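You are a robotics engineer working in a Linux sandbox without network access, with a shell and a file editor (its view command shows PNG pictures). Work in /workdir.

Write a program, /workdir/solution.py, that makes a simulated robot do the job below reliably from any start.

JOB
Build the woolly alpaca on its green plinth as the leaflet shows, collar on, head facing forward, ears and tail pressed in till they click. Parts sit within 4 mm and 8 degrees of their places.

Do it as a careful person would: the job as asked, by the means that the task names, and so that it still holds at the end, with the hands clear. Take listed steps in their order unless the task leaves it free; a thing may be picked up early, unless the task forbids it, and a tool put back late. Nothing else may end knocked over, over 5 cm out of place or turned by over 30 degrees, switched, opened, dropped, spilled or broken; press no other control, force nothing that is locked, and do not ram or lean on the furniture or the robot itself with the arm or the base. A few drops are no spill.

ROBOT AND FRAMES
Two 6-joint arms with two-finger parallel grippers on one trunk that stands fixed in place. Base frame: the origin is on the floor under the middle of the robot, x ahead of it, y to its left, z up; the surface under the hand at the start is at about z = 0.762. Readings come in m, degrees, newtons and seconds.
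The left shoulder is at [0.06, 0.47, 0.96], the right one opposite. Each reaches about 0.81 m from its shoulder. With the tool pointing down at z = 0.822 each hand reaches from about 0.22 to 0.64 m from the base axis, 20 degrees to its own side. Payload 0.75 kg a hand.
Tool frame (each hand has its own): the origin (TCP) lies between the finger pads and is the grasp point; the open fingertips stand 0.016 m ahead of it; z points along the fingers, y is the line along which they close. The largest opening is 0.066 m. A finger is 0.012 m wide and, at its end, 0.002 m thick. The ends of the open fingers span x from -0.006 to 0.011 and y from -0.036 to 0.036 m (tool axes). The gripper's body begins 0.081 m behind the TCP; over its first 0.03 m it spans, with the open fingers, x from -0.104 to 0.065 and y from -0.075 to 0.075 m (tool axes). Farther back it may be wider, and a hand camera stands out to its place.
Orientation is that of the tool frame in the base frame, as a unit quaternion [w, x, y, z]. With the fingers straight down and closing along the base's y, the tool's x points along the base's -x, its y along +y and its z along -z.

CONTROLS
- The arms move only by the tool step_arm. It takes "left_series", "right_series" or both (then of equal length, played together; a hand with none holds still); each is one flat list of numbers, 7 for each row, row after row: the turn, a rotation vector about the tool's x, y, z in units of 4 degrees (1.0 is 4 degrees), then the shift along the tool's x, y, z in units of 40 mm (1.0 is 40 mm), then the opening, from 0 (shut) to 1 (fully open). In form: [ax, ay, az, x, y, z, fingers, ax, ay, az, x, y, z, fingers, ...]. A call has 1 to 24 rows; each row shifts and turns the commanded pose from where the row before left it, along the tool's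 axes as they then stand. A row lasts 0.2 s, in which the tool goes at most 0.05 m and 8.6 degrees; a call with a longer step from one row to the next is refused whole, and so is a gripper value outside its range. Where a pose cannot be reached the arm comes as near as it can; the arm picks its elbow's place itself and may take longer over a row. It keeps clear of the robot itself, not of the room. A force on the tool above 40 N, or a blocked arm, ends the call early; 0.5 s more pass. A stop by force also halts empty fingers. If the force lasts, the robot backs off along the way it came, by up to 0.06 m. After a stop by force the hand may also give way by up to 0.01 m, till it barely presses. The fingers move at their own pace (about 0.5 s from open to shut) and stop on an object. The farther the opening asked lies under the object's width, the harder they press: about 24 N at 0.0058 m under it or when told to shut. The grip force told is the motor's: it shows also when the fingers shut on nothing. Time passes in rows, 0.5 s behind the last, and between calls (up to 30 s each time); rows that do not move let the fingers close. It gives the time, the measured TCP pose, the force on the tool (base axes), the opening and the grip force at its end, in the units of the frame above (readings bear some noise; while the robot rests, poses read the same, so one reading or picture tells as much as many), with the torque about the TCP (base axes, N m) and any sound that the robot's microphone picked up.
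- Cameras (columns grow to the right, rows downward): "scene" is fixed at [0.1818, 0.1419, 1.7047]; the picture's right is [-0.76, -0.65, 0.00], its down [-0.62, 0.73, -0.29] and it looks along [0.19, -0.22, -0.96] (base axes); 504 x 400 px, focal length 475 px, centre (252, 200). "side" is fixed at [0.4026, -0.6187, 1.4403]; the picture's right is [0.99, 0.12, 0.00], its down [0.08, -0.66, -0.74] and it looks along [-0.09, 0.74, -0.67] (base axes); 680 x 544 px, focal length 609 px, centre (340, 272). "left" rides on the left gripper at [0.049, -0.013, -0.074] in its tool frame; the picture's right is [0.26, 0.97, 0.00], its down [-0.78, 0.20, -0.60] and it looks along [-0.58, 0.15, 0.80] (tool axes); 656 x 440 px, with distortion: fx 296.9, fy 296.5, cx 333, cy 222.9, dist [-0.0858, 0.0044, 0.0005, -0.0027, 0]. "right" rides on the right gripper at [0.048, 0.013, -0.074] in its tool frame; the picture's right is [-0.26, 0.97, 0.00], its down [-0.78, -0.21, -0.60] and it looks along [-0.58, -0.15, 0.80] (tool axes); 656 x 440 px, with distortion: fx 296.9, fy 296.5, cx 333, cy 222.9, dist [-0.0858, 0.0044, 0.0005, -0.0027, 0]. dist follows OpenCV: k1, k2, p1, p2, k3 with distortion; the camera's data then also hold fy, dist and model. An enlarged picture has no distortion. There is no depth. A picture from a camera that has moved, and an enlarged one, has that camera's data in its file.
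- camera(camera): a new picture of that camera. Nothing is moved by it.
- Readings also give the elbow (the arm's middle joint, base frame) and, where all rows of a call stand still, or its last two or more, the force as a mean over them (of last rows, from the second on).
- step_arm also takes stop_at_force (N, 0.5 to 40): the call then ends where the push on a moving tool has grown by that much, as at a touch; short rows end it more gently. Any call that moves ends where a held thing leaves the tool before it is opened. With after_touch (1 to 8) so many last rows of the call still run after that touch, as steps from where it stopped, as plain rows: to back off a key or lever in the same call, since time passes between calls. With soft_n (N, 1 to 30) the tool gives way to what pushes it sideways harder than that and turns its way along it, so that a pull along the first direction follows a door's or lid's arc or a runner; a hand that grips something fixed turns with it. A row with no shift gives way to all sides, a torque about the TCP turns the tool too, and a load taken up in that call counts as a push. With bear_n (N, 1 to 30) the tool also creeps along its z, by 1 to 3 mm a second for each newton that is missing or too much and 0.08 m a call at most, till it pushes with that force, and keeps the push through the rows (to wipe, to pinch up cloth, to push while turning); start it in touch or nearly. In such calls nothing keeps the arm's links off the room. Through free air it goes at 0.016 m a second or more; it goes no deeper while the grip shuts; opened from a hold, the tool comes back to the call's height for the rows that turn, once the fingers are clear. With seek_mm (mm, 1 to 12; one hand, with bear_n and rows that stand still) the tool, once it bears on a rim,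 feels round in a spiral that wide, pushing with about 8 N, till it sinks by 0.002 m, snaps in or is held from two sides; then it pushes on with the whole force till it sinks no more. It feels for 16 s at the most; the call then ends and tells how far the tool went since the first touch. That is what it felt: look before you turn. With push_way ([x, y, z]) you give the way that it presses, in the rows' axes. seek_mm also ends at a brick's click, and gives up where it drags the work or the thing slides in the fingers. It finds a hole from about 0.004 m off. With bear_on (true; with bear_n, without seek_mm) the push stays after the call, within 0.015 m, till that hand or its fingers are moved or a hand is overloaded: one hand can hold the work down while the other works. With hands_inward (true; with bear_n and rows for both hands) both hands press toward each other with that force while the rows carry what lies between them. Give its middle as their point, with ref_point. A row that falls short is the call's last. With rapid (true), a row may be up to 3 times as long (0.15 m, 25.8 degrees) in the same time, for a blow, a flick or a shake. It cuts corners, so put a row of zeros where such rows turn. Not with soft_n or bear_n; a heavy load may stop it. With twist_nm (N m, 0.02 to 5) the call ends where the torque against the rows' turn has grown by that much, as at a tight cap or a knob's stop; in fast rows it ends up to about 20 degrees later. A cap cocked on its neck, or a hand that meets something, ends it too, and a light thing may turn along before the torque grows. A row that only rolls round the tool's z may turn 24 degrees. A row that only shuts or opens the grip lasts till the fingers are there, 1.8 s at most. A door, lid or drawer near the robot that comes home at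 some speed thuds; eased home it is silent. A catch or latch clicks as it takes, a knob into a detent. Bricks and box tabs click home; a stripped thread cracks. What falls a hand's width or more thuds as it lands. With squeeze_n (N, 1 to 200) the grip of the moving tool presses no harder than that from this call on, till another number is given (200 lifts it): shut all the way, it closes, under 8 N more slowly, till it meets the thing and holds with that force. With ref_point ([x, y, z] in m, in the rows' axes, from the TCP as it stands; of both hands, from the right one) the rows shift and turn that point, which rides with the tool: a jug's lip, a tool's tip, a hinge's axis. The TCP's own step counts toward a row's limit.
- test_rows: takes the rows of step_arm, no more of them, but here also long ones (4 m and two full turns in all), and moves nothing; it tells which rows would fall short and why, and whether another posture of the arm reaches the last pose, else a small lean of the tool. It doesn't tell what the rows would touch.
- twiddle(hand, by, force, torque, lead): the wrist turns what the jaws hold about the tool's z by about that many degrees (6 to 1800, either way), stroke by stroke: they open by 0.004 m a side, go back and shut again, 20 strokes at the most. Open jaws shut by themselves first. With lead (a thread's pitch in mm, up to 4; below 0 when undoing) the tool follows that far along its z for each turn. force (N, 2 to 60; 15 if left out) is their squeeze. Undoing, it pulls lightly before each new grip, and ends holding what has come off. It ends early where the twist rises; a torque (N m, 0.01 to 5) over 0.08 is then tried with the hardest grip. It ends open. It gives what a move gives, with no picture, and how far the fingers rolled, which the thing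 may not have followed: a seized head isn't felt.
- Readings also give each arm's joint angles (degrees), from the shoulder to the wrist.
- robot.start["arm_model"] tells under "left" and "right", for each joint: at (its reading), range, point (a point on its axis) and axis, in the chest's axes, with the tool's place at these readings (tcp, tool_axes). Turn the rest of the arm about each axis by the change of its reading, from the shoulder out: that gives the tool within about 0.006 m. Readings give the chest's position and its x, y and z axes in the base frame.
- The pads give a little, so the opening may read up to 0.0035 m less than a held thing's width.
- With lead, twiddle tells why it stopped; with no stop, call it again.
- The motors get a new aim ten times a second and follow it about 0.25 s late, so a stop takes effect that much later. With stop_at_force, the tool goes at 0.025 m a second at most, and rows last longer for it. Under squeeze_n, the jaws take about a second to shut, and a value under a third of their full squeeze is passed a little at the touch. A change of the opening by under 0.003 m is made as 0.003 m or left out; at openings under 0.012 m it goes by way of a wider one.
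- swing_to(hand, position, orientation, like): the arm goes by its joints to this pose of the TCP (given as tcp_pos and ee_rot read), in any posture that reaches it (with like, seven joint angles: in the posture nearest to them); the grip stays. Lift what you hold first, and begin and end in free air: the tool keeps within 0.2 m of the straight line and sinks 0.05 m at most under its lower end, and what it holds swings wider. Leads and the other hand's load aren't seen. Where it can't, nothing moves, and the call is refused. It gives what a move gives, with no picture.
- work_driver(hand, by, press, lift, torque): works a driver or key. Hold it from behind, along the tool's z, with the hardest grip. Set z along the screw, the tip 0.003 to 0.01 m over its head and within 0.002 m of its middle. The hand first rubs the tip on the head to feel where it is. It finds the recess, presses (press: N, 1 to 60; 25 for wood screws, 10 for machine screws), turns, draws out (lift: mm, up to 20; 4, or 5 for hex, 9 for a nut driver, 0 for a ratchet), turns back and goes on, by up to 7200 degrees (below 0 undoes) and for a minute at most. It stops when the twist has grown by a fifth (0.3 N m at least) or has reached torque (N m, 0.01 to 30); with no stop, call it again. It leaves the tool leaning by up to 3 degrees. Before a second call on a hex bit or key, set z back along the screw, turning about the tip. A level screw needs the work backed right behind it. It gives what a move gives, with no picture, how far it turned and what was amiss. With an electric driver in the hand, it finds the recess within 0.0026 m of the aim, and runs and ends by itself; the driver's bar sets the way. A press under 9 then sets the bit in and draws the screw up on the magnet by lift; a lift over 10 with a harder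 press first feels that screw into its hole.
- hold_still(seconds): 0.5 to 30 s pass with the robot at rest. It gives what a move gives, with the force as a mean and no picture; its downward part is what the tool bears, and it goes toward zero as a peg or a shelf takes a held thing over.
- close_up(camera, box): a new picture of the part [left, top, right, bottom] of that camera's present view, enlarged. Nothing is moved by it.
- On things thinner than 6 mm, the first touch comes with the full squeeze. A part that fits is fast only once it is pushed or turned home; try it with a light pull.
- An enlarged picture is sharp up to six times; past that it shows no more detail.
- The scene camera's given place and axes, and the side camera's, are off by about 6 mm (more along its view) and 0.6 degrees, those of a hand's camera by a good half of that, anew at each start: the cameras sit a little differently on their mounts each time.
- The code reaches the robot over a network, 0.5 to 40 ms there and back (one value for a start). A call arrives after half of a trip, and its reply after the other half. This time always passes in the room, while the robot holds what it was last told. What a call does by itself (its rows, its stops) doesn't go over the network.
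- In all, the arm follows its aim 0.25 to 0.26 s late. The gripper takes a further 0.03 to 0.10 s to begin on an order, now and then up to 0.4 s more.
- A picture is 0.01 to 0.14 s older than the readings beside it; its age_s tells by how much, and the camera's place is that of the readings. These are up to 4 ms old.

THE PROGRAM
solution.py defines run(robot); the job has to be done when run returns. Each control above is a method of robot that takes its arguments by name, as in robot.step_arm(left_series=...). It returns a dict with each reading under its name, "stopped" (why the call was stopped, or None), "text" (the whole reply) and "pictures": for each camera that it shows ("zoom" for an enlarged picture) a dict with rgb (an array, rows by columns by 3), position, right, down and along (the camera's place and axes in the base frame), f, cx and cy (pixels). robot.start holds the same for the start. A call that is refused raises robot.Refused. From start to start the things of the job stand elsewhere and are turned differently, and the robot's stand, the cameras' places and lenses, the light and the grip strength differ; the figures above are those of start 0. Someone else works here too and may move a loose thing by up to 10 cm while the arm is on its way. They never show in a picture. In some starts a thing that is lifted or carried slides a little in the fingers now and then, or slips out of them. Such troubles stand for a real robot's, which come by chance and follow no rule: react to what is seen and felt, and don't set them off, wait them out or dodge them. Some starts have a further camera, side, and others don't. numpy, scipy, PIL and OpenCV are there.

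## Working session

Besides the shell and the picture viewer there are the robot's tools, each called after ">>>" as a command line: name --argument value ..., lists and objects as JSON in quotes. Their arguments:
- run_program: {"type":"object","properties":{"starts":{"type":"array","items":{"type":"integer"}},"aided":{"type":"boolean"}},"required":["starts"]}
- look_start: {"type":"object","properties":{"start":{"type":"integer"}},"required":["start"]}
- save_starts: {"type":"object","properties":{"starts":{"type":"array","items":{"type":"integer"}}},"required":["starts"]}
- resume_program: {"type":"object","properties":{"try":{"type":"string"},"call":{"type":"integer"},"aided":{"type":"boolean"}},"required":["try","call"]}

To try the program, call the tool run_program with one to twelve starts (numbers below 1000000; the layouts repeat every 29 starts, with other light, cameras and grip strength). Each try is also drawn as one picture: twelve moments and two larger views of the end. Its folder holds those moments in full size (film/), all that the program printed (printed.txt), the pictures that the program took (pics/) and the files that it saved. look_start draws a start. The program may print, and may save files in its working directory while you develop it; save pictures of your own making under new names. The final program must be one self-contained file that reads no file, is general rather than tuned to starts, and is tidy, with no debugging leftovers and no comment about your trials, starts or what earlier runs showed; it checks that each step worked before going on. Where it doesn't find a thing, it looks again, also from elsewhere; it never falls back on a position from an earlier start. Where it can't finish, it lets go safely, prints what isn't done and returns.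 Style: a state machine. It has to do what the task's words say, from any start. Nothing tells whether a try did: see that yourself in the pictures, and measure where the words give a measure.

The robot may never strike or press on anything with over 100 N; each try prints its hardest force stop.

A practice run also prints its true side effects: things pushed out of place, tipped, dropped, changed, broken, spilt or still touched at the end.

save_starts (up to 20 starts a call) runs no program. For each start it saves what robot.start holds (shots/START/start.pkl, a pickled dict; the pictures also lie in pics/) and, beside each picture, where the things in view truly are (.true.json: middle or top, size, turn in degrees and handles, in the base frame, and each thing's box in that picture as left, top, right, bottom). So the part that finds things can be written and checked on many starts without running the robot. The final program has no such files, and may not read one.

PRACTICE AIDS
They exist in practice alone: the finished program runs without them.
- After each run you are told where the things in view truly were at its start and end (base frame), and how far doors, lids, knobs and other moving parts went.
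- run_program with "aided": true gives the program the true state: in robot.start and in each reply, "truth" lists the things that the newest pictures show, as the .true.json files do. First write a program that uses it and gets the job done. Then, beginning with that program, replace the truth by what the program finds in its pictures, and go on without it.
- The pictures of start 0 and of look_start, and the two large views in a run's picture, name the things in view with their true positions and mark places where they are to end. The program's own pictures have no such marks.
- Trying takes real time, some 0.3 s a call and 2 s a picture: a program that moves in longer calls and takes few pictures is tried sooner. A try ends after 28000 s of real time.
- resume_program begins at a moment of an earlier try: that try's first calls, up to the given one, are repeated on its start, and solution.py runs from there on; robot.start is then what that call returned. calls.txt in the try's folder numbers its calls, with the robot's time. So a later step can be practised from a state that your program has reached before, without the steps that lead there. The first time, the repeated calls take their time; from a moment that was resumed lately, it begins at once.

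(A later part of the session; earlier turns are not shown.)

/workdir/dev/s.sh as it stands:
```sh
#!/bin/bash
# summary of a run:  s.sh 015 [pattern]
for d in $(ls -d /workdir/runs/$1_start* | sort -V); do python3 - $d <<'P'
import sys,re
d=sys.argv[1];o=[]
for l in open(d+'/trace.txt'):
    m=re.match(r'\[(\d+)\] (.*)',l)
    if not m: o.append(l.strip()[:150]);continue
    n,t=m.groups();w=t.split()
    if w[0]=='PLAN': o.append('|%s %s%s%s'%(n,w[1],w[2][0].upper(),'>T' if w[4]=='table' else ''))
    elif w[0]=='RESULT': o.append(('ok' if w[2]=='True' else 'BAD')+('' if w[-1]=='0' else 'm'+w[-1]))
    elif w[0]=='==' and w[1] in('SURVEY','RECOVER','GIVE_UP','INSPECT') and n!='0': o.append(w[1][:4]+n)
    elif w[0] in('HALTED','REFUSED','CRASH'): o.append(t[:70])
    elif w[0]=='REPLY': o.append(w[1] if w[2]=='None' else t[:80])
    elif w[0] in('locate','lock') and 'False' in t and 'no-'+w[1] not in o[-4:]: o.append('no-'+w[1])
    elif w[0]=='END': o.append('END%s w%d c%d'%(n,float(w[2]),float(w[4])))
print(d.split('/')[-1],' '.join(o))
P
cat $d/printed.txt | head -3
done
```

>>> run_program --starts '[101,102,107,108,109,110,111]'

```text
start 101: the program ran to its end; ended at 737 s after 650 calls; force stops 0; side effects: none; picture: runs/026_start101/film.png
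truly, at the start (base frame, m): alpaca plinth middle [0.507, 0.04, 0.773], turned -87.0 degrees; alpaca leg middle [0.357, 0.288, 0.811], turned -89.0 degrees; alpaca leg middle [0.411, 0.289, 0.811], turned -89.0 degrees; alpaca leg middle [0.358, 0.24, 0.811], turned -89.0 degrees; alpaca leg middle [0.412, 0.241, 0.811], turned -89.0 degrees; alpaca body middle [0.276, 0.147, 0.786], turned -86.0 degrees; alpaca neck middle [0.269, 0.029, 0.803], turned 83.0 degrees; beaded collar middle [0.335, 0.029, 0.767], turned -114.0 degrees; alpaca head middle [0.579, -0.131, 0.778], turned -25.0 degrees; alpaca ear middle [0.28, -0.077, 0.768], turned -65.0 degrees; alpaca ear middle [0.372, -0.048, 0.768], turned 78.0 degrees; pompom tail middle [0.341, -0.092, 0.771], turned -37.0 degrees; parts rack middle [0.415, -0.1, 0.774], turned -90.0 degrees; leg rack middle [0.385, 0.265, 0.774], turned -89.0 degrees; folder middle [0.345, 0.579, 0.81], turned -88.0 degrees; folder middle [0.345, 0.583, 0.8], turned -93.0 degrees
truly, at the end (base frame, m): alpaca plinth middle [0.507, 0.039, 0.773], turned -87.0 degrees; alpaca leg middle [0.518, 0.08, 0.809], turned 127.0 degrees; alpaca leg middle [0.496, -0.002, 0.809], turned 127.0 degrees; alpaca leg middle [0.492, 0.078, 0.809], turned 83.0 degrees; alpaca leg middle [0.522, 0.0, 0.809], turned 104.0 degrees; alpaca body middle [0.507, 0.039, 0.86], turned 93.0 degrees; alpaca neck middle [0.505, 0.079, 0.91], turned 3.0 degrees; beaded collar middle [0.505, 0.078, 0.887], turned -96.0 degrees; alpaca head middle [0.505, 0.091, 0.954], turned 93.0 degrees; alpaca ear middle [0.515, 0.076, 0.98], turned -127.0 degrees; alpaca ear middle [0.496, 0.075, 0.98], turned -165.0 degrees; pompom tail middle [0.509, -0.007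, 0.89], turned 145.0 degrees; folder middle [0.345, 0.579, 0.81], turned -88.0 degrees; folder middle [0.345, 0.583, 0.8], turned -93.0 degrees; folder middle [0.345, 0.601, 0.79], turned -85.0 degrees; folder middle [0.345, 0.591, 0.778], turned -92.0 degrees

start 102: the program ran to its end; ended at 697 s after 598 calls; force stops 0; side effects: none; picture: runs/026_start102/film.png
truly, at the start (base frame, m): alpaca plinth middle [0.387, 0.01, 0.773], turned 5.0 degrees; alpaca leg middle [0.455, 0.232, 0.811], turned -67.0 degrees; alpaca leg middle [0.504, 0.254, 0.811], turned -67.0 degrees; alpaca leg middle [0.473, 0.188, 0.811], turned -67.0 degrees; alpaca leg middle [0.523, 0.209, 0.811], turned -67.0 degrees; alpaca body middle [0.323, 0.257, 0.786], turned -89.0 degrees; alpaca neck middle [0.491, -0.127, 0.803], turned -100.0 degrees; beaded collar middle [0.533, -0.051, 0.767], turned -103.0 degrees; alpaca head middle [0.259, 0.004, 0.778], turned -114.0 degrees; alpaca ear middle [0.32, -0.131, 0.768], turned 130.0 degrees; alpaca ear middle [0.344, 0.132, 0.768], turned -49.0 degrees; pompom tail middle [0.545, 0.035, 0.771], turned 6.0 degrees; parts rack middle [0.415, -0.1, 0.774], turned -90.0 degrees; leg rack middle [0.489, 0.221, 0.774], turned -67.0 degrees; woolly alpaca leaflet middle [0.701, 0.064, 0.895], turned -89.0 degrees
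truly, at the end (base frame, m): alpaca plinth middle [0.387, 0.011, 0.773], turned 5.0 degrees; alpaca leg middle [0.348, -0.005, 0.809], turned -69.0 degrees; alpaca leg middle [0.426, 0.028, 0.809], turned 34.0 degrees; alpaca leg middle [0.346, 0.021, 0.809], turned -86.0 degrees; alpaca leg middle [0.428, 0.002, 0.809], turned -70.0 degrees; alpaca body middle [0.387, 0.011, 0.86], turned -175.0 degrees; alpaca neck middle [0.347, 0.008, 0.91], turned 5.0 degrees; beaded collar middle [0.348, 0.009, 0.887], turned -101.0 degrees; alpaca head middle [0.336, 0.007, 0.954], turned -176.0 degrees; alpaca ear middle [0.351, -0.001, 0.98], turned -111.0 degrees; alpaca ear middle [0.35, 0.018, 0.98], turned 98.0 degrees; pompom tail middle [0.433, 0.015, 0.89], turned 34.0 degrees; folder middle [0.345, 0.579, 0.81], turned -88.0 degrees; folder middle [0.345, 0.583, 0.8], turned -93.0 degrees; folder middle [0.345, 0.601, 0.79], turned -85.0 degrees; folder middle [0.345, 0.595, 0.766], turned -87.0 degrees

start 107: the program ran to its end; ended at 926 s after 698 calls; force stops 0; side effects: none; picture: runs/026_start107/film.png
truly, at the start (base frame, m): alpaca plinth middle [0.465, 0.048, 0.773], turned -90.0 degrees; alpaca leg middle [0.506, 0.218, 0.811], turned -72.0 degrees; alpaca leg middle [0.557, 0.235, 0.811], turned -72.0 degrees; alpaca leg middle [0.52, 0.173, 0.811], turned -72.0 degrees; alpaca leg middle [0.572, 0.189, 0.811], turned -72.0 degrees; alpaca body middle [0.389, 0.232, 0.786], turned -61.0 degrees; alpaca neck middle [0.575, -0.179, 0.803], turned 131.0 degrees; beaded collar middle [0.351, -0.128, 0.767], turned -177.0 degrees; alpaca head middle [0.39, -0.039, 0.778], turned -90.0 degrees; alpaca ear middle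 [0.383, -0.188, 0.768], turned -125.0 degrees; alpaca ear middle [0.466, -0.07, 0.768], turned 166.0 degrees; pompom tail middle [0.588, -0.117, 0.771], turned 30.0 degrees; parts rack middle [0.476, -0.125, 0.774], turned -90.0 degrees; leg rack middle [0.539, 0.204, 0.774], turned -72.0 degrees
truly, at the end (base frame, m): alpaca plinth middle [0.464, 0.048, 0.773], turned -89.0 degrees; alpaca leg middle [0.45, 0.088, 0.809], turned -88.0 degrees; alpaca leg middle [0.476, 0.089, 0.809], turned -118.0 degrees; alpaca leg middle [0.452, 0.008, 0.809], turned -44.0 degrees; alpaca leg middle [0.478, 0.008, 0.809], turned -58.0 degrees; alpaca body middle [0.464, 0.048, 0.86], turned 91.0 degrees; alpaca neck middle [0.463, 0.088, 0.91], turned 91.0 degrees; beaded collar middle [0.462, 0.088, 0.887], turned -157.0 degrees; alpaca head middle [0.463, 0.1, 0.954], turned 91.0 degrees; alpaca ear middle [0.473, 0.085, 0.98], turned -137.0 degrees; alpaca ear middle [0.454, 0.085, 0.98], turned -57.0 degrees; pompom tail middle [0.465, 0.002, 0.89], turned 148.0 degrees; folder middle [0.395, 0.529, 0.81], turned -88.0 degrees; folder middle [0.395, 0.533, 0.8], turned -93.0 degrees; folder middle [0.395, 0.551, 0.79], turned -85.0 degrees; folder middle [0.395, 0.541, 0.778], turned -92.0 degrees

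start 108: the program ran to its end; ended at 816 s after 810 calls; force stops 0; side effects: none; picture: runs/026_start108/film.png
truly, at the start (base frame, m): alpaca plinth middle [0.485, 0.03, 0.773], turned -90.0 degrees; alpaca leg middle [0.449, 0.21, 0.811], turned -61.0 degrees; alpaca leg middle [0.497, 0.236, 0.811], turned -61.0 degrees; alpaca leg middle [0.473, 0.168, 0.811], turned -61.0 degrees; alpaca leg middle [0.52, 0.194, 0.811], turned -61.0 degrees; alpaca body middle [0.337, 0.146, 0.786], turned -93.0 degrees; alpaca neck middle [0.309, -0.138, 0.803], turned -154.0 degrees; beaded collar middle [0.387, 0.009, 0.767], turned 132.0 degrees; alpaca head middle [0.308, -0.029, 0.778], turned -116.0 degrees; alpaca ear middle [0.42, -0.142, 0.768], turned -96.0 degrees; alpaca ear middle [0.552, 0.004, 0.768], turned 154.0 degrees; pompom tail middle [0.373, -0.042, 0.771], turned -132.0 degrees; parts rack middle [0.48, -0.122, 0.774], turned -89.0 degrees; leg rack middle [0.485, 0.202, 0.774], turned -61.0 degrees
truly, at the end (base frame, m): alpaca plinth middle [0.483, 0.031, 0.773], turned -89.0 degrees; alpaca leg middle [0.47, -0.01, 0.809], turned 167.0 degrees; alpaca leg middle [0.469, 0.07, 0.809], turned -87.0 degrees; alpaca leg middle [0.496, -0.009, 0.809], turned -175.0 degrees; alpaca leg middle [0.495, 0.071, 0.809], turned -58.0 degrees; alpaca body middle [0.483, 0.03, 0.86], turned 91.0 degrees; alpaca neck middle [0.482, 0.07, 0.91], turned 1.0 degrees; beaded collar middle [0.483, 0.071, 0.887], turned 117.0 degrees; alpaca head middle [0.482, 0.082, 0.954], turned 91.0 degrees; alpaca ear middle [0.492, 0.067, 0.98], turned 120.0 degrees; alpaca ear middle [0.364, -0.118, 0.768], turned 179.0 degrees; pompom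 tail middle [0.484, -0.016, 0.89], turned 67.0 degrees; folder middle [0.395, 0.529, 0.81], turned -88.0 degrees; folder middle [0.395, 0.533, 0.8], turned -93.0 degrees; folder middle [0.395, 0.551, 0.79], turned -85.0 degrees; folder middle [0.395, 0.541, 0.778], turned -92.0 degrees
Not done: ear

start 109: the program ran to its end; ended at 728 s after 623 calls; force stops 0; side effects: none; picture: runs/026_start109/film.png
truly, at the start (base frame, m): alpaca plinth middle [0.47, 0.052, 0.773], turned -179.0 degrees; alpaca leg middle [0.451, 0.238, 0.811], turned -127.0 degrees; alpaca leg middle [0.494, 0.206, 0.811], turned -127.0 degrees; alpaca leg middle [0.422, 0.2, 0.811], turned -127.0 degrees; alpaca leg middle [0.465, 0.168, 0.811], turned -127.0 degrees; alpaca body middle [0.331, 0.198, 0.786], turned -82.0 degrees; alpaca neck middle [0.366, -0.137, 0.803], turned 91.0 degrees; beaded collar middle [0.347, -0.165, 0.767], turned 178.0 degrees; alpaca head middle [0.32, -0.057, 0.778], turned 85.0 degrees; alpaca ear middle [0.34, -0.128, 0.768], turned -99.0 degrees; alpaca ear middle [0.569, -0.08, 0.768], turned -146.0 degrees; pompom tail middle [0.398, -0.185, 0.771], turned 4.0 degrees; leg rack middle [0.458, 0.203, 0.774], turned -127.0 degrees; parts rack middle [0.465, -0.15, 0.774], turned -90.0 degrees; folder middle [0.395, 0.529, 0.81], turned -88.0 degrees; folder middle [0.395, 0.533, 0.8], turned -93.0 degrees
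truly, at the end (base frame, m): alpaca plinth middle [0.47, 0.052, 0.773], turned -179.0 degrees; alpaca leg middle [0.51, 0.065, 0.809], turned -14.0 degrees; alpaca leg middle [0.51, 0.039, 0.809], turned -13.0 degrees; alpaca leg middle [0.43, 0.064, 0.809], turned 62.0 degrees; alpaca leg middle [0.43, 0.038, 0.809], turned -133.0 degrees; alpaca body middle [0.47, 0.051, 0.86], turned -179.0 degrees; alpaca neck middle [0.43, 0.05, 0.91], turned 91.0 degrees; beaded collar middle [0.43, 0.051, 0.887], turned -63.0 degrees; alpaca head middle [0.418, 0.05, 0.954], turned -178.0 degrees; alpaca ear middle [0.433, 0.041, 0.98], turned 8.0 degrees; alpaca ear middle [0.433, 0.06, 0.98], turned -89.0 degrees; pompom tail middle [0.516, 0.052, 0.89], turned 31.0 degrees; folder middle [0.395, 0.529, 0.81], turned -88.0 degrees; folder middle [0.395, 0.533, 0.8], turned -93.0 degrees; folder middle [0.395, 0.551, 0.79], turned -85.0 degrees; folder middle [0.395, 0.541, 0.778], turned -92.0 degrees

start 110: the program ran to its end; ended at 702 s after 607 calls; force stops 0; side effects: none; picture: runs/026_start110/film.png
truly, at the start (base frame, m): alpaca plinth middle [0.495, 0.018, 0.773], turned -2.0 degrees; alpaca leg middle [0.495, 0.214, 0.811], turned -75.0 degrees; alpaca leg middle [0.548, 0.228, 0.811], turned -75.0 degrees; alpaca leg middle [0.507, 0.168, 0.811], turned -75.0 degrees; alpaca leg middle [0.56, 0.181, 0.811], turned -75.0 degrees; alpaca body middle [0.319, 0.193, 0.786], turned -135.0 degrees; alpaca neck middle [0.338, -0.135, 0.803], turned 95.0 degrees; beaded collar middle [0.284, -0.129, 0.767], turned -140.0 degrees; alpaca head middle [0.317, 0.008, 0.778], turned 9.0 degrees; alpaca ear middle [0.45, -0.077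, 0.768], turned -163.0 degrees; alpaca ear middle [0.541, 0.098, 0.768], turned -22.0 degrees; pompom tail middle [0.238, 0.001, 0.771], turned -103.0 degrees; parts rack middle [0.52, -0.118, 0.774], turned -77.0 degrees; leg rack middle [0.528, 0.198, 0.774], turned -75.0 degrees; woolly alpaca leaflet middle [0.712, 0.043, 0.895], turned -88.0 degrees; folder middle [0.345, 0.579, 0.81], turned -88.0 degrees
truly, at the end (base frame, m): alpaca plinth middle [0.495, 0.019, 0.773], turned -2.0 degrees; alpaca leg middle [0.455, 0.034, 0.809], turned 134.0 degrees; alpaca leg middle [0.535, 0.031, 0.809], turned -136.0 degrees; alpaca leg middle [0.534, 0.005, 0.809], turned 177.0 degrees; alpaca leg middle [0.454, 0.008, 0.809], turned -92.0 degrees; alpaca body middle [0.495, 0.019, 0.86], turned 178.0 degrees; alpaca neck middle [0.455, 0.021, 0.91], turned 88.0 degrees; beaded collar middle [0.454, 0.021, 0.887], turned -125.0 degrees; alpaca head middle [0.443, 0.021, 0.954], turned 178.0 degrees; alpaca ear middle [0.457, 0.011, 0.98], turned -135.0 degrees; alpaca ear middle [0.458, 0.03, 0.98], turned -180.0 degrees; pompom tail middle [0.541, 0.018, 0.89], turned -126.0 degrees; folder middle [0.345, 0.579, 0.81], turned -88.0 degrees; folder middle [0.345, 0.583, 0.8], turned -93.0 degrees; folder middle [0.345, 0.601, 0.79], turned -85.0 degrees; folder middle [0.345, 0.591, 0.778], turned -92.0 degrees

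start 111: the program ran to its end; ended at 601 s after 561 calls; force stops 0; side effects: none; picture: runs/026_start111/film.png
truly, at the start (base frame, m): alpaca plinth middle [0.516, 0.017, 0.773], turned -94.0 degrees; alpaca leg middle [0.492, 0.249, 0.811], turned -75.0 degrees; alpaca leg middle [0.544, 0.264, 0.811], turned -75.0 degrees; alpaca leg middle [0.505, 0.203, 0.811], turned -75.0 degrees; alpaca leg middle [0.557, 0.217, 0.811], turned -75.0 degrees; alpaca body middle [0.382, 0.25, 0.786], turned 95.0 degrees; alpaca neck middle [0.291, -0.124, 0.803], turned 103.0 degrees; beaded collar middle [0.352, -0.14, 0.767], turned -98.0 degrees; alpaca head middle [0.406, 0.007, 0.778], turned -2.0 degrees; alpaca ear middle [0.352, 0.061, 0.768], turned -90.0 degrees; alpaca ear middle [0.587, 0.105, 0.768], turned 93.0 degrees; pompom tail middle [0.356, -0.089, 0.771], turned -141.0 degrees; parts rack middle [0.465, -0.15, 0.774], turned -90.0 degrees; leg rack middle [0.525, 0.233, 0.774], turned -75.0 degrees; folder middle [0.395, 0.529, 0.81], turned -88.0 degrees; folder middle [0.395, 0.533, 0.8], turned -93.0 degrees
truly, at the end (base frame, m): alpaca plinth middle [0.517, 0.016, 0.773], turned -93.0 degrees; alpaca leg middle [0.501, -0.024, 0.809], turned 159.0 degrees; alpaca leg middle [0.532, 0.055, 0.809], turned -93.0 degrees; alpaca leg middle [0.527, -0.025, 0.809], turned 163.0 degrees; alpaca leg middle [0.506, 0.056, 0.809], turned -79.0 degrees; alpaca body middle [0.516, 0.016, 0.86], turned 87.0 degrees; alpaca neck middle [0.519, 0.056, 0.91], turned -94.0 degrees; beaded collar middle [0.518, 0.056, 0.887], turned -84.0 degrees; alpaca head middle [0.52, 0.068, 0.954], turned 86.0 degrees; alpaca ear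 middle [0.528, 0.052, 0.98], turned -128.0 degrees; alpaca ear middle [0.509, 0.053, 0.98], turned -165.0 degrees; pompom tail middle [0.514, -0.03, 0.89], turned -134.0 degrees; folder middle [0.395, 0.529, 0.81], turned -88.0 degrees; folder middle [0.395, 0.533, 0.8], turned -93.0 degrees; folder middle [0.395, 0.551, 0.79], turned -85.0 degrees; folder middle [0.395, 0.541, 0.778], turned -92.0 degrees
```

```bash
cd /workdir; ls runs | sed 's/_.*//' | uniq | tail -4; bash dev/s.sh 026 | cut -c1-1100; cat mc.txt | cut -c1-200
```

```text
020
021
022
026
026_start101 |39 legL ok |85 legL ok |129 legL REPLY None stopped in row 15 (left hand): the held thing left the tool; the comm HALTED stopped in row 15 (left hand): the held thing left the tool; th RECO147 SURV151 |164 legL ok |204 legL ok |245 bodyL ok |285 tailL snap ok |332 neckL ok |383 collarL ok |424 headR>T |452 headL ok |507 earR snap ok |561 earL>T |593 earL snap ok INSP644 END650 w1320 c137
026_start102 |43 headL>T |80 legL ok |125 legL ok |172 legL ok |211 legL ok |260 bodyL ok |300 tailL snap ok |348 neckR ok |399 collarR ok |447 headL ok |493 earR snap ok |541 earL snap ok INSP588 END598 w1314 c200
026_start107 no-ear |43 legL ok |83 legL ok |128 legL ok |170 legL ok |215 bodyL ok |249 tailR snap ok |300 neckR ok |341 earL>T SURV344 no-ear |362 collarL ok |410 headR>T |439 headL ok |475 earR snap ok SURV551 SURV587 |600 earR>T |603 earR>T |643 earL snap ok INSP692 END698 w1643 c292
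026_start108 |44 earL>T |80 legL ok |126 legL ok |177 legL ok |222 legL ok |268 bodyL ok |306 tailR snap ok |352 neckR ok |396 collarL ok |436 headL ok |473 earR SURV476 no-ear |492 earR SURV494 |510 earR SURV512 no-ear |528 earR SURV530 |544 earR>T |574 earL snap ok SURV627 no-ear SURV641 SURV654 SURV667 SURV680 no-ear SURV693 SURV706 SURV719 SURV732 no-ear SURV745 SURV758 SURV771 SURV784 no-ear SURV797 GIVE810 END810 w1458 c239
Not done: ear
026_start109 |41 legL ok |85 legL ok |136 legL ok |180 legL ok |231 bodyL ok |272 tailR>T |308 tailR snap ok |358 neckL ok |404 collarR ok |455 headL ok |495 earR SURV498 |513 earR snap ok |559 earR snap ok INSP617 END623 w1311 c154
026_start110 |40 legL ok |82 legL ok |127 legL ok |169 legL ok |224 earL>T |249 bodyL ok |292 tailR snap ok |340 neckL ok |399 collarL ok |447 headL ok |484 earL snap ok |532 earR snap ok INSP597 END607 w1311 c167
026_start111 |34 legL ok |82 legL ok |124 legL ok |167 legL ok |210 bodyL ok |249 tailR snap okm1 |301 neckR ok |353 collarL ok |403 headR ok |446 earR snap ok |498 earL snap ok INSP555 END561 w1033 c89
0 INSPECT X F tail:r>T leg:l leg:l leg:l leg:l body:r tail:r neck:l collar:r head:l>T head:r ear:r ear:r
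    0 body [271.   5. 786.] ok body:r 19s
    0 tail [455.  95. 772.] ok tail:l 5s
    0 neck [ 320. -147.  803.] ok neck:l 5s
    0 collar [ 325. -140.  768.] ok collar:r 6s
    0 head [378. -43. 778.] ok head:r[1.4] 2s
    0 ear [ 263. -112.  768.] ok ear:r 1s
    0 ear [ 296. -218.  768.] ok ear:r 0s
1 INSPECT leg:l leg:l leg:l leg:l body:l tail:r[2.4] neck:l collar:l head:l ear:r ear:r
    1 body [351. 316. 786.] ok body:l 26s
    1 tail [ 345. -171.  771.] ok tail:r 3s
    1 neck [326. -19. 803.] ok neck:r 4s
    1 collar [229. 165. 768.] ok collar:l 3s
    1 head [305.  39. 778.] ok head:l 1s
    1 ear [347. -31. 768.] ok ear:r ear:r 2s
    1 ear [ 564. -203.  768.] ok ear:r 0s
2 INSPECT leg:l leg:l leg:l leg:l body:l tail:r neck:r collar:l head:r>T head:r ear:r[1.6] ear:l>T ear:l
    2 body [271. 188. 786.] ok body:l 22s
    2 tail [ 333. -150.  771.] ok tail:r 4s
    2 neck [244. -66. 803.] ok neck:r 4s
    2 collar [ 291. -122.  768.] ok collar:l 3s
    2 head [ 501. -218.  778.] ok head:r 2s
    2 ear [506. -92. 768.] ok ear:r 1s
    2 ear [517. -23. 768.] ok X SHOVE(ear 30mm) ear:l>T(end) ear:r 38s
missing leaflet
3 INSPECT leg:l leg:l leg:l leg:l body:l tail:l neck:l collar:l head:r>T head:r ear:r ear:r
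    3 body [319. 170. 786.] ok body:l 19s
    3 tail [298. -22. 771.] ok tail:r>T tail:r 12s
    3 neck [ 333. -104.  803.] ok neck:l 6s
    3 collar [ 303. -160.  768.] ok collar:l 3s
    3 head [482. -87. 778.] ok head:r>T head:r 3s
    3 ear [ 518. -101.  768.] ok ear:r ear:r 1s
    3 ear [391. -51. 768.] ok ear:r 0s
4 INSPECT leg:r leg:l leg:l leg:l body:l tail:r neck:r collar:r head:l ear:r ear:l
    4 body [234. 173. 786.] ok body:r 21s
    4 tail [ 223. -139.  771.] ok tail:r 4s
    4 neck [453. -82. 803.] ok neck:r 5s
    4 collar [503.  32. 768.] ok collar:l[2.5] 3s
    4 head [222. -18. 778.] ok head:l>T head:l 3s
    4 ear [508.  55. 768.] ok ear:r X SHOVE(ear 105mm) ear:l 57s
    4 ear [512. 206. 768.] ok ear:l 0s
missing leaflet
5 INSPECT leg:l leg:l leg:l leg:l body:r tail:r[1.7] neck:l collar:r head:r ear:r ear:l
    5 body [219. -58. 786.] ok X SHOVE(body 60mm) body:l>T body:r 185s
    5 tail [ 261. -199.  771.] ok tail:r 6s
    5 neck [380.  24. 803.] ok neck:r 6s
    5 collar [292.  -3. 768.] ok collar:r 5s
    5 head [ 328. -150.  778.] ok head:r 2s
    5 ear [533. 145. 768.] ok ear:r ear:l 2s
    5 ear [487. 244. 768.] ok ear:l 0s
missing leaflet
6 INSPECT leg:r leg:l leg:l leg:l body:r tail:l neck:l collar:r head:r ear:r[1.7] ear:r>T[2.3] ear:l
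    6 body [243.  36. 786.] ok body:r 31s
    6 tail [474.  42. 771.] ok tail:l 10s
    6 neck [ 438. -152.  803.] ok neck:r 13s
    6 collar [ 616. -157.  768.] ok collar:r 11s
    6 head [ 294. -166.  778.] ok head:r 9s
    6 ear [ 467. -144.  768.] ok ear:r[1.7] ear:r>T[2.0] ear:l 10s
    6 ear [ 437. -152.  768.] ok ear:r>T ear:l 8s
7 INSPECT leg:l leg:l leg:l leg:l body:r tail:r neck:r collar:r head:r ear:r ear:r
    7 body [250.  -2. 786.] ok body:l 30s
    7 tail [ 298. -115.  776.] ok tail:l 6s
    7 neck [560. -80. 803.] ok neck:r 5s
    7 collar [568. -60. 768.] ok collar:r 3s
    7 head [349. -15. 778.] ok head:r 2s
    7 ear [ 309. -185.  768.] ok ear:r 2s
    7 ear [ 396. -128.  768.] ok ear:r[1.4] 0s
missing leaflet
8 INSPECT X F head:l>T leg:r leg:r leg:l leg:l body:r tail:r neck:r collar:r head:r ear:r ear:r
    8 body [293.  49. 786.] ok body:r 15s
    8 tail [ 289. -205.  771.] ok tail:r 3s
    8 neck [ 351. -125.  803.] ok neck:r 3s
    8 collar [ 612. -166.  768.] ok collar:r 2s
    8 head [ 339. -116.  778.] ok head:r 1s
    8 ear [ 596. -201.  768.] ok ear:r ear:r 1s
    8 ear [ 342. -209.  768.] ok ear:r 0s
9 INSPECT leg:l leg:l leg:l leg:l body:l tail:r neck:r ear:r>T[1.1] collar:r head:r ear:r ear:l
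    9 body [275.  72. 786.] ok body:r 22s
    9 tail [ 448. -126.  771.] ok tail:r 4s
    9 neck [472. -19. 803.] ok neck:r 4s
    9 collar [337.  11. 768.] ok collar:l 5s
    9 head [ 297. -177.  778.] ok head:r>T head:r 3s
    9 ear [531.  16. 768.] ok ear:r ear:r>T ear:r 6s
    9 ear [487. -12. 768.] ok ear:r>T ear:r 5s
10 INSPECT leg:r leg:l leg:l leg:l body:l tail:r neck:r collar:r head:l>T head:r ear:r ear:r
    10 body [593. 220. 786.] ok body:l 19s
    10 tail [ 575. -190.  771.] ok tail:r 4s
    10 neck [492. -51. 803.] ok neck:r 4s
    10 collar [ 280. -112.  768.] ok collar:r 4s
    10 head [319. 127. 778.] ok head:l 1s
    10 ear [ 339. -107.  768.] ok ear:r 1s
    10 ear [ 347. -101.  768.] ok ear:r 0s
missing leaflet
11 INSPECT leg:r leg:r leg:l leg:l body:l[1.4] tail:r[1.0] neck:r collar:r head:r ear:l ear:r
    11 body [298. 161. 786.] ok body:l 17s
    11 tail [360.  76. 771.] ok tail:l 3s
    11 neck [354.  62. 803.] ok neck:r 3s
    11 collar [ 255. -168.  768.] ok collar:r 4s
    11 head [ 355. -164.  778.] ok head:r 1s
    11 ear [214.  89. 768.] ok ear:l ear:r 1s
    11 ear [331.  25. 768.] ok ear:r 0s
```

```bash
cd /workdir && awk -F'[][]' '$2>=470 && $2<=550' runs/026_start108/trace.txt | grep -v "  n \|travel\|socket" | cut -c1-170 | head -70; awk -F'[][]' '$2>=625 && $2<=720' runs/026_start108/trace.txt | grep "locate\|==" | cut -c1-120 | head -40
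```

```text
[471] == CHECK
[473] study [472, 473] *plinth=0.85 *head=0.95 tail=0.53 [-0.1  0.1  0.  -0.   0.   0. ] [ 0.1  0.6 -0.2 -1.9  0.5 -0.1] 0.1s
[473] RESULT head True [ 0.4 -0.2 -0.2] 1.95 click False misses 0
[473] == CHOOSE
[473] PLAN ear right to ear [ -5. -10.  32.] tilt 52 open 34 w 12 2.4s
[473] == REACH
[476] study [476] *ear=0.47 [ 0.2 -0.8  0.   0.  -0.   0.1] 0.3s
[476] study [476] *ear=0.48 [ 0.1  0.   0.  -0.   0.   0.3] 0.3s
[476] study [476] *ear=0.35 [0. 0. 0. 0. 0. 0.] 0.3s
[476] == SURVEY
[490] study [490] *plinth=0.97 *leg rack=0.85 *parts rack=0.88 *ear=0.80 [ 0.   0.1 -0.  -0.  -0.   0. ] [0.  0.1 0.  0.  0.  0.1] 0.1s
[490] locate ear 3 0.42 False [ 367. -117.  768.] tilt 90
[492] study [492]  0.0s
[492] locate ear 3 0.90 True [ 367. -117.  768.] tilt 90
[492] == CHOOSE
[492] PLAN ear right to ear [ -5. -10.  32.] tilt 52 open 34 w 12 2.2s
[492] == REACH
[494] study [494] *ear=0.38 [ 0.   0.   0.   0.1  0.  -0. ] 0.3s
[494] study [494] *ear=0.37 [-0.7 -0.5  0.   0.   0.  -1.1] 0.3s
[494] study [494] *ear=0.41 [-3.   1.7  0.  -0.  -0.   9.9] 0.2s
[494] == SURVEY
[508] study [508] *plinth=0.96 *leg rack=0.85 *parts rack=0.88 *ear=0.81 [-0.  0.  0. -0. -0.  0.] [-0.  0.  0. -0.  0.  0.] 0.0s
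[508] locate ear 3 0.40 False [ 367. -116.  768.] tilt 90
[510] study [510]  0.0s
[510] locate ear 3 0.85 True [ 366. -116.  768.] tilt 90
[510] == CHOOSE
[510] PLAN ear right to ear [ -5. -10.  32.] tilt 52 open 34 w 12 1.6s
[510] == REACH
[512] study [512] *ear=0.45 [ 0.   0.   0.   0.1 -0.  -0. ] 0.3s
[512] study [512] *ear=0.45 [0. 0. 0. 0. 0. 0.] 0.3s
[512] study [512] *ear=0.43 [-2.9  2.   0.  -0.   0.   8.8] 0.3s
[512] == SURVEY
[526] study [526] *plinth=0.97 *leg rack=0.84 *parts rack=0.88 *ear=0.80 [-0.  0.  0. -0. -0.  0.] [-0.  0.  0. -0.  0.  0.] 0.0s
[526] locate ear 3 0.40 False [ 367. -116.  768.] tilt 90
[528] study [528]  0.0s
[528] locate ear 3 0.94 True [ 367. -116.  768.] tilt 90
[528] == CHOOSE
[528] PLAN ear right to ear [ -5. -10.  32.] tilt 52 open 34 w 12 2.3s
[528] == REACH
[530] study [530] parts rack=0.44 *ear=0.37 [-0.8 -1.3  0.1 -0.3  0.  -0.9] 0.3s
[530] study [530] parts rack=0.44 *ear=0.37 [2.9 0.2 0.  0.  0.  5. ] 0.3s
[530] study [530] parts rack=0.44 *ear=0.41 [-2.7  1.9  0.  -0.   0.   9.7] 0.3s
[530] == SURVEY
[544] study [544] *plinth=0.97 *leg rack=0.84 *parts rack=0.88 *ear=0.82 [-0.  0.  0. -0. -0.  0.] [-0.  0.  0.  0. -0.  0.] 0.0s
[544] locate ear 3 0.34 False [ 365. -115.  768.] tilt 90
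[544] == CHOOSE
[544] PLAN ear right to table [383. -34. 768.] tilt 89 open 62 w 40 9.8s
[544] == REACH
[547] study [547] *ear=0.70 [ 0.4  0.1  0.  -0.   0.  -0.5] 0.3s
[547] study [547] *ear=0.75 [0.1 0.1 0.  0.  0.  0.1] 0.3s
[547] study [547] *ear=0.52 [ 0.1  5.1  0.  -0.  -0.  -6.2] 0.3s
[550] settle True 3 [  0.    0.1 -31.4] -> [ 0.3 -0.   0.4  0.3 -0.   0.1]
[625] == CHECK
[627] == CHOOSE
[627] == SURVEY
[641] locate ear 3 0.37 False [ 365. -115.  768.] tilt 90
[641] == CHOOSE
[641] == SURVEY
[654] locate ear 3 0.38 False [ 365. -115.  768.] tilt 90
[654] == CHOOSE
[654] == SURVEY
[667] locate ear 3 0.35 False [ 365. -115.  768.] tilt 90
[667] == CHOOSE
[667] == SURVEY
[680] locate ear 3 0.36 False [ 365. -115.  768.] tilt 90
[680] == CHOOSE
[680] == SURVEY
[693] locate ear 3 0.42 False [ 365. -115.  768.] tilt 90
[693] == CHOOSE
[693] == SURVEY
[706] locate ear 3 0.38 False [ 365. -115.  768.] tilt 90
[706] == CHOOSE
[706] == SURVEY
[719] locate ear 3 0.35 False [ 365. -115.  768.] tilt 90
[719] == CHOOSE
[719] == SURVEY
```

```bash
cd /workdir && cat dev/sh.py dev/ears.py dev/p2.py; grep "PLAN\|locate ear" runs/026_start108/trace.txt | head -8
```

```text
import sys,glob,cv2,numpy as np,os
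def sheet(ims,cols,w=500,h=400,out='/workdir/m.png',labels=None):
    T=[]
    for k,i in enumerate(ims):
        s=min(w/i.shape[1],h/i.shape[0]);i=cv2.resize(i,None,fx=s,fy=s,interpolation=cv2.INTER_AREA if s<1 else cv2.INTER_CUBIC)[:h,:w]
        t=np.zeros((h,w,3),np.uint8);t[:i.shape[0],:i.shape[1]]=i
        if labels: cv2.putText(t,str(labels[k]),(3,13),0,0.5,(0,255,255),1,cv2.LINE_AA)
        T.append(t)
    while len(T)%cols:T.append(T[0]*0)
    cv2.imwrite(out,np.vstack([np.hstack(T[r:r+cols]) for r in range(0,len(T),cols)]))
# usage: sh.py 014_start4:375,376 014_start19:...
ims=[];L=[]
if os.path.exists("/workdir/m.png"): os.remove("/workdir/m.png")
for a in sys.argv[1:]:
    d,ns=a.split(':');r,s=d.split('_')
    for n in ns.split(','):
        ims.append(cv2.imread(f'/workdir/runs/{int(r):03d}_start{s}/ov/{int(n):04d}.jpg'));L.append(s+':'+n)
c=1 if len(ims)==1 else 2 if len(ims)<=4 else 3
w={1:1100,2:656,3:500}[c]
sheet(ims,c,w,int(w*.68),labels=L)
import sys,re
sys.argv=sys.argv[:1]+[];half=int(__import__('os').environ['H'])
exec(open('/workdir/dev/dry.py').read())
jobs=[]
for d in sorted(glob.glob('/workdir/runs/0[12][0-9]_start*')):
    r,s=re.findall(r'(\d+)_start(\d+)',d)[0];r=int(r);s=int(s)
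    if r<16 or not os.path.exists(d+'/trace.txt'): continue
    L=open(d+'/trace.txt').read().split('\n');moved=False
    for l in L:
        if 'PLAN ear' in l: break
        m=re.match(r'\[(\d+)\] locate ear',l)
        if m and (r,s,int(m[1])) not in jobs: jobs.append((r,s,int(m[1])))
for r,s,n in jobs[half::2]:
    try: job,w,shots,t=restore(r,s,n)
    except Exception as e: continue
    if shots[0].camera is w.overhead: continue
    ear=[e for e in w.named('ear') if e in w.lost]
    if not ear: continue
    ear=ear[0];T=[np.array(x['centre']) for x in truth_of(s%29) if x['name']=='alpaca ear']
    T=[p for p in T if all(norm(p-middle(e))>.02 for e in w.named('ear') if e not in w.lost)]
    vis=[bool(shots[0].shows(p[None],10)[0] and not Solids(w.blockers()).hide(p[None]+.004*UP,shots[0].camera.world[:3,3])[0]) for p in T]
    sc=w.locate(shots[0],ear,RESTS['ear'],0.3)
    if ear in w.lost: print(r,s,n,'none vis',any(vis),flush=True);continue
    p=middle(ear);dist=min([norm(p-q) for q in T] or [1])
    print(r,s,n,'%.2f'%sc,'TRUE' if dist<.02 else 'false','vis',any(vis),'raised %.0f'%(raised(ear)/MM),'flat',lies_flat(ear),(p/MM).round(),'agree %.2f'%w.study(shots,[ear]).get(ear,-1),flush=True)
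import sys
exec(open('/workdir/dev/rs.py').read())
run,start=int(sys.argv[1]),int(sys.argv[2])
for n in map(int,sys.argv[3:]):
    job,w,shots,t=restore(run,start,n)
    ear=[e for e in w.named('ear') if e in w.lost]
    if not ear or len(w.lost)>3: print(n,'skip');continue
    ear=ear[0]
    s=w.locate(shots[0],ear,RESTS['ear'],0.3)
    if ear in w.lost: print(n,'none');continue
    p=(apply(ear.world,hub(ear))/MM).round()
    sc=w.study(shots,[ear]).get(ear,-1)
    print(n,'%.2f'%s,p,'agree %.2f'%sc,w.shows_part(shots[0],ear),'dist %.2f'%norm(shots[0].camera.world[:3,3]-ear.world[:3,3]))
[16] locate ear 3 0.87 True [ 429. -148.  768.] tilt 90
[16] locate ear 3 0.66 True [559.   6. 768.] tilt 90
[44] PLAN ear left to table [ 370. -127.  768.] tilt -54 open 19 w 5 17.4s
[80] PLAN leg left to leg [-40. -13.  22.] tilt 38 open 36 w 14 1.1s
[126] PLAN leg left to leg [-40.  13.  22.] tilt 38 open 36 w 14 0.6s
[177] PLAN leg left to leg [ 40. -13.  22.] tilt 30 open 36 w 14 0.3s
[222] PLAN leg left to leg [40. 13. 22.] tilt 30 open 36 w 14 0.1s
[268] PLAN body left to body [ 0.  0. 77.] tilt 23 open 66 w 50 10.1s
```

```bash
cd /workdir && python3 dev/sh.py 26_108:476,492,494,512
```

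```text
(no output)
```

View /workdir/m.png

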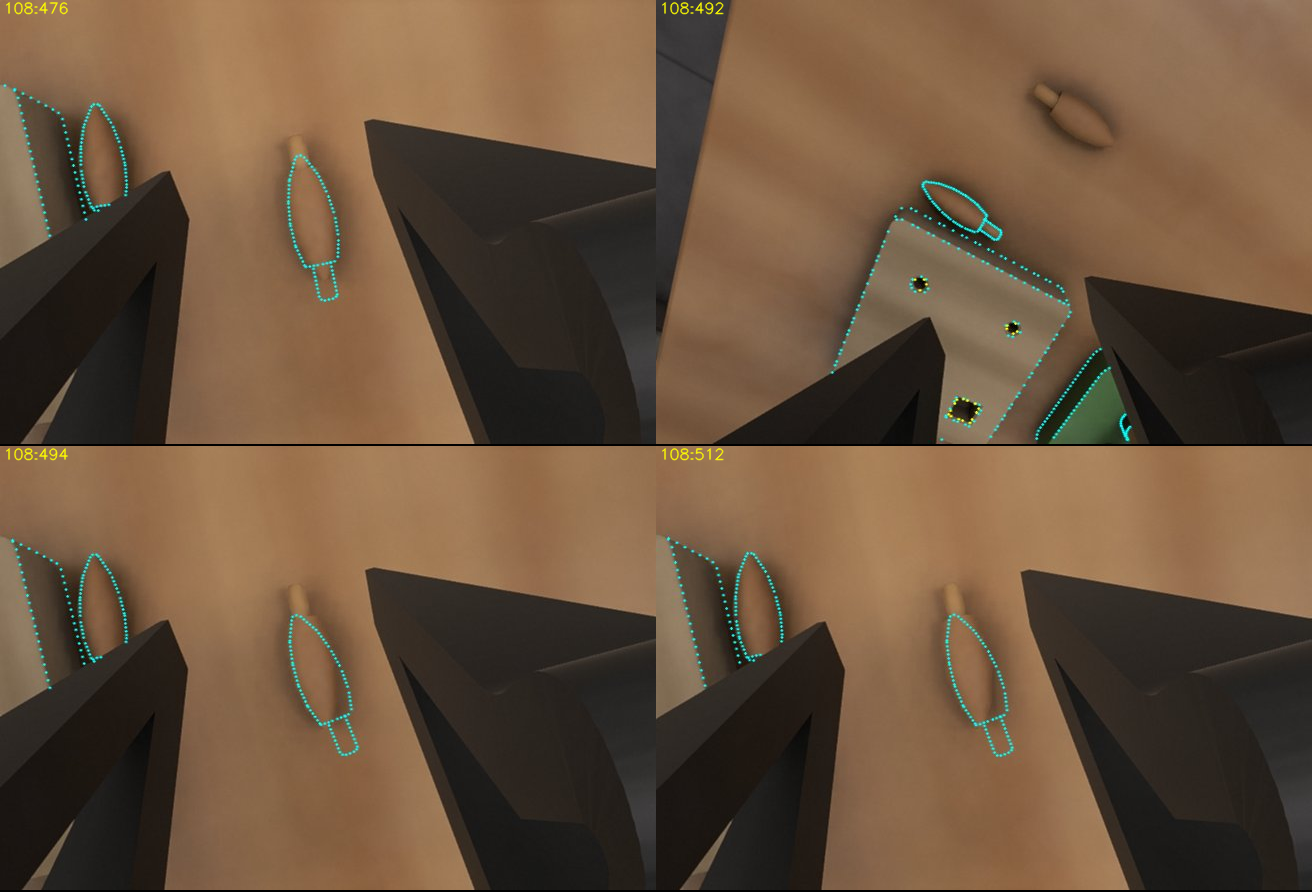

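```bash
cd /workdir && sed -n 131,345p src/b_vision.py
```

```text
def edge_candidates(shot, pixels, normals, cues, reach, keep=4):
    """The strongest edges across each sample: their offsets in pixels and their merits (0 to 1)."""
    steps = np.arange(-reach - 2, reach + 3, dtype=np.float32)
    line = pixels[:, None] + steps[None, :, None] * normals[:, None]
    along = 1.3 * np.c_[normals[:, 1], -normals[:, 0]][:, None]
    before, middle, after = (shot.colours(line + k * along) for k in (-1, 0, 1))
    colour = (before + middle + after) / 3
    slope = (colour[:, 2:] - colour[:, :-2]) / 2
    colour = colour[:, 1:-1]
    level = np.sqrt((colour * colour).sum(2))
    size = np.sqrt((slope * slope).sum(2))
    aslant = np.sqrt(((after - before)[:, 1:-1] ** 2).sum(2)) / 2.6
    brighter = (slope * colour).sum(2) / (level + 1e-3)
    hue = np.sqrt(np.maximum(size * size - brighter * brighter, 0))
    strength = np.choose(cues[:, None], [np.hypot(size, 2 * hue), 5 * hue, brighter]) * (aslant < 0.6 * size)
    strength = (strength / (level + 40))[:, 1:-1]
    low, peak, high = size[:, :-2], size[:, 1:-1], size[:, 2:]
    merit = np.where((peak > low) & (peak >= high), np.clip((strength - 0.008) / 0.04, 0, None), 0)
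    offsets = steps[2:-2] + 0.5 * (low - high) / np.minimum(low - 2 * peak + high, -1e-6)
    best = np.argsort(-merit, axis=1)[:, :keep]
    merit = np.take_along_axis(merit, best, 1)
    return np.take_along_axis(offsets, best, 1), merit / (0.5 + merit)


def direction_bins(normals):
    return np.round(np.arctan2(normals[:, 1], normals[:, 0]) * (8 / math.pi)).astype(int) % 8


def slide(maps, layers, pixels, low, high):
    """The mean of maps[layer] at the pixels (half size), for each shift from low to high."""
    height, width = maps.shape[1:]
    total = np.zeros((high[1] - low[1] + 1, high[0] - low[0] + 1), np.uint16)
    for layer, (x, y) in zip(layers, (np.round(pixels / 2 - 0.25).astype(int) + low).tolist()):
        x0, y0, x1, y1 = max(x, 0), max(y, 0), min(x + total.shape[1], width), min(y + total.shape[0], height)
        if x0 < x1 and y0 < y1:
            total[y0 - y:y1 - y, x0 - x:x1 - x] += maps[layer, y0:y1, x0:x1]
    return total.astype(np.float32) / (200 * max(len(pixels), 1))


class Match:
    """The samples of one thing in one shot, with the edges found near them."""

    def __init__(self, shot, thing, solids):
        self.shot, self.thing = shot, thing
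        self.samples = edge_samples(shot, thing, solids)
        self.count = len(self.samples.points)
        T = thing.world
        self.pixels, depth, self.normals = shot.normals(apply(T, self.samples.points),
                                                        self.samples.tangents @ T[:3, :3].T)
        self.sigma = np.hypot(0.4, self.samples.tolerances * shot.focal / np.maximum(depth, 0.02))
        self.offsets = self.merits = None
        self.agree, self.blur = 0.0, 0.5

    def search(self, reach):
        self.offsets, self.merits = edge_candidates(self.shot, self.pixels, self.normals, self.samples.cues, reach)

    def jacobian(self):
        """How far each sample has moved across its edge, and how it moves with a twist of the thing."""
        T, C = self.thing.world, self.shot.camera.world
        points = apply(T, self.samples.points)
        pixels, depth = self.shot.project(points)
        across = self.normals @ C[:3, :2].T
        slant = np.einsum("ij,ij->i", across, points - C[:3, 3]) / depth
        gradient = (across - slant[:, None] * C[:3, 2]) * (self.shot.focal / depth)[:, None]
        moved = np.einsum("ij,ij->i", pixels - self.pixels, self.normals)
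        return moved, np.hstack([gradient, np.cross(points - T[:3, 3], gradient)])

    def pull(self):
        """Information and gradient for a twist of the thing; each sample is drawn to the edges near it."""
        moved, jacobian = self.jacobian()
        gaps = self.offsets - moved[:, None]
        draw = self.merits * np.exp(-0.5 * (gaps / np.hypot(1.5 * self.sigma, self.blur)[:, None]) ** 2)
        total = draw.sum(1)
        self.agree = float(np.mean(np.minimum(total / 0.3, 1)))
        weights = min(0.3, 14 / self.count) / (total + 0.08) / (self.sigma ** 2 + 0.25 * self.blur ** 2)
        information = jacobian.T @ (jacobian * (weights * total)[:, None])
        soften = np.linalg.inv(np.eye(6) + information @ SHAPE_ERROR)
        return soften @ information, soften @ (jacobian.T @ (weights * (draw * gaps).sum(1)))


class Belief:
    """The joint uncertainty of all frames whose place is estimated."""

    def __init__(self):
        self.slots, self.covariance = {}, np.zeros((0, 0))

    def restart(self, frame, covariance):
        if frame not in self.slots:
            self.slots[frame] = np.arange(6) + len(self.covariance)
            self.covariance = np.pad(self.covariance, (0, 6))
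        self.fade(frame, 0.0, covariance)

    def fade(self, frame, keep, covariance):
        """Keeps that share of the frame's error, and adds a new one."""
        slot = self.slots[frame]
        self.covariance[slot] *= keep
        self.covariance[:, slot] *= keep
        self.covariance[np.ix_(slot, slot)] += covariance

    def loosen(self, frame, covariance):
        self.fade(frame, 1.0, covariance)


class Fit:
    """Moves things and cameras, as far as the belief lets them, till the things' edges lie on the shots'.

    It ends by keep(), which the belief learns from, or by undo()."""

    def __init__(self, belief, shots, things, blockers, only=None):
        self.belief, self.shots, self.things, self.blockers = belief, shots, things, blockers
        chains = [f for leaf in things + [s.camera for s in shots] for f in leaf.chain()]
        self.frames = only or [f for f in dict.fromkeys(chains) if f in belief.slots]
        self.states = [f.state() for f in self.frames]
        self.slots = np.concatenate([belief.slots[f] for f in self.frames])
        self.prior = belief.covariance[np.ix_(self.slots, self.slots)]
        self.change = np.zeros(len(self.slots))
        self.information, self.drive = np.zeros_like(self.prior), np.zeros_like(self.change)
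        self.matches = []

    def jump(self, change):
        self.change = change
        for k, (frame, state) in enumerate(zip(self.frames, self.states)):
            frame.displace(state, change[6 * k:6 * k + 6])

    def resume(self):
        """Goes on from wherever the frames have been put meanwhile."""
        self.change = np.concatenate([f.change_from(state) for f, state in zip(self.frames, self.states)])
        return self

    def sample(self):
        solids = Solids(self.blockers)
        self.matches = [m for m in (Match(s, t, solids) for s in self.shots for t in self.things) if m.count >= 5]
        for match in self.matches:
            moved, moving, origin = match.thing.chain(), match.shot.camera.chain(), match.thing.world[:3, 3]
            signs = [(f in moved) - (f in moving) for f in self.frames]
            match.lever = np.hstack([sign * f.lever(origin) if sign else np.zeros((6, 6))
                                     for f, sign in zip(self.frames, signs)])

    def step(self, gain=1.0):
        self.information = np.zeros_like(self.prior)
        gradient = np.zeros_like(self.change)
        for match in self.matches:
            information, pull = match.pull()
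            self.information += gain * match.lever.T @ information @ match.lever
            gradient += gain * match.lever.T @ pull
        self.drive = np.linalg.solve(np.eye(len(gradient)) + self.information @ self.prior,
                                     gradient + self.information @ self.change)
        self.jump(self.prior @ self.drive)

    def doubt(self, match):
        """How far, in pixels, the match's edges may be from where the belief had them."""
        jacobian = match.jacobian()[1]
        return math.sqrt(np.mean(np.sum(jacobian @ (match.lever @ self.prior @ match.lever.T) * jacobian, axis=1)))

    def lock_on(self, span):
        """Takes up the common shift in the first shot, up to span pixels, that suits the things best."""
        self.sample()
        self.matches = [m for m in self.matches if m.shot is self.shots[0]]
        if not self.matches:
            return self
        pixels, normals = np.vstack([m.pixels for m in self.matches]), np.vstack([m.normals for m in self.matches])
        some, half = slice(None, None, 1 + len(pixels) // 300), int(span / 2) + 1
        score = slide(self.shots[0].edge_maps, direction_bins(normals[some]), pixels[some], (-half,) * 2, (half,) * 2)
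        steps = np.arange(-half, half + 1) / half
        shift = 2.0 * (np.array(cv2.minMaxLoc(score * (1 - 0.15 * np.add.outer(steps ** 2, steps ** 2)))[3]) - half)
        for match in self.matches:
            match.offsets, match.merits, match.blur = (match.normals @ shift)[:, None], np.ones((match.count, 1)), 1e3
        self.step(1e5)
        return self

    def run(self, widest=9.0):
        """Draws in from blurs of at most widest pixels."""
        self.sample()
        blurs = {(m.shot, m.thing): min(max(self.doubt(m), 1.5), widest) for m in self.matches}
        while True:
            last = max(blurs.values(), default=0) <= 2.0
            for match in self.matches:
                match.blur = blurs.get((match.shot, match.thing), 1.5)
                match.search(int(2 * match.blur + 2))
            for _ in range(4 if last else 3):
                self.step()
                for match in self.matches:
                    match.blur = max(0.68 * match.blur, 0.5)
            if last:
                return self
            blurs = {key: max(0.36 * blur, 1.5) for key, blur in blurs.items()}
            self.sample()

    def seen(self, thing=None):
        return sum(m.count for m in self.matches if thing in (None, m.thing))

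    def agreement(self, thing=None):
        return sum(m.agree * m.count for m in self.matches if thing in (None, m.thing)) / (self.seen(thing) + 3)

    def strain(self):
        """The squared distance from the belief, in standard deviations."""
        return float(self.change @ self.drive)

    def undo(self):
        self.jump(np.zeros_like(self.change))

    def keep(self):
        belief = self.belief
        shared = belief.covariance[:, self.slots]
        change = shared @ self.drive
        for frame, slot in belief.slots.items():
            if frame not in self.frames:
                frame.displace(frame.state(), change[slot])
        gain = np.linalg.solve(np.eye(len(self.slots)) + self.information @ self.prior, self.information)
        covariance = belief.covariance - shared @ gain @ shared.T
        belief.covariance = (covariance + covariance.T) / 2
```

```bash
cd /workdir && python3 - <<'E'
import cv2,numpy as np,glob
T=[]
for n in (476,494,530):
    f=glob.glob('/workdir/runs/026_start108/pics/%03d_*.png'%n)
    print(f)
    im=cv2.imread(f[0])[100:340,220:420].astype(np.float32)
    im=cv2.GaussianBlur(im,(0,0),.9)
    m=np.median(im,axis=(0,1));im=np.clip((im-m)*4+128,0,255).astype(np.uint8)
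    T.append(cv2.resize(im,None,fx=2,fy=2,interpolation=cv2.INTER_CUBIC))
cv2.imwrite('/workdir/m.png',np.hstack(T))
E
```

```text
[]Traceback (most recent call last):
  File "<stdin>", line 6, in <module>
IndexError: list index out of range
```

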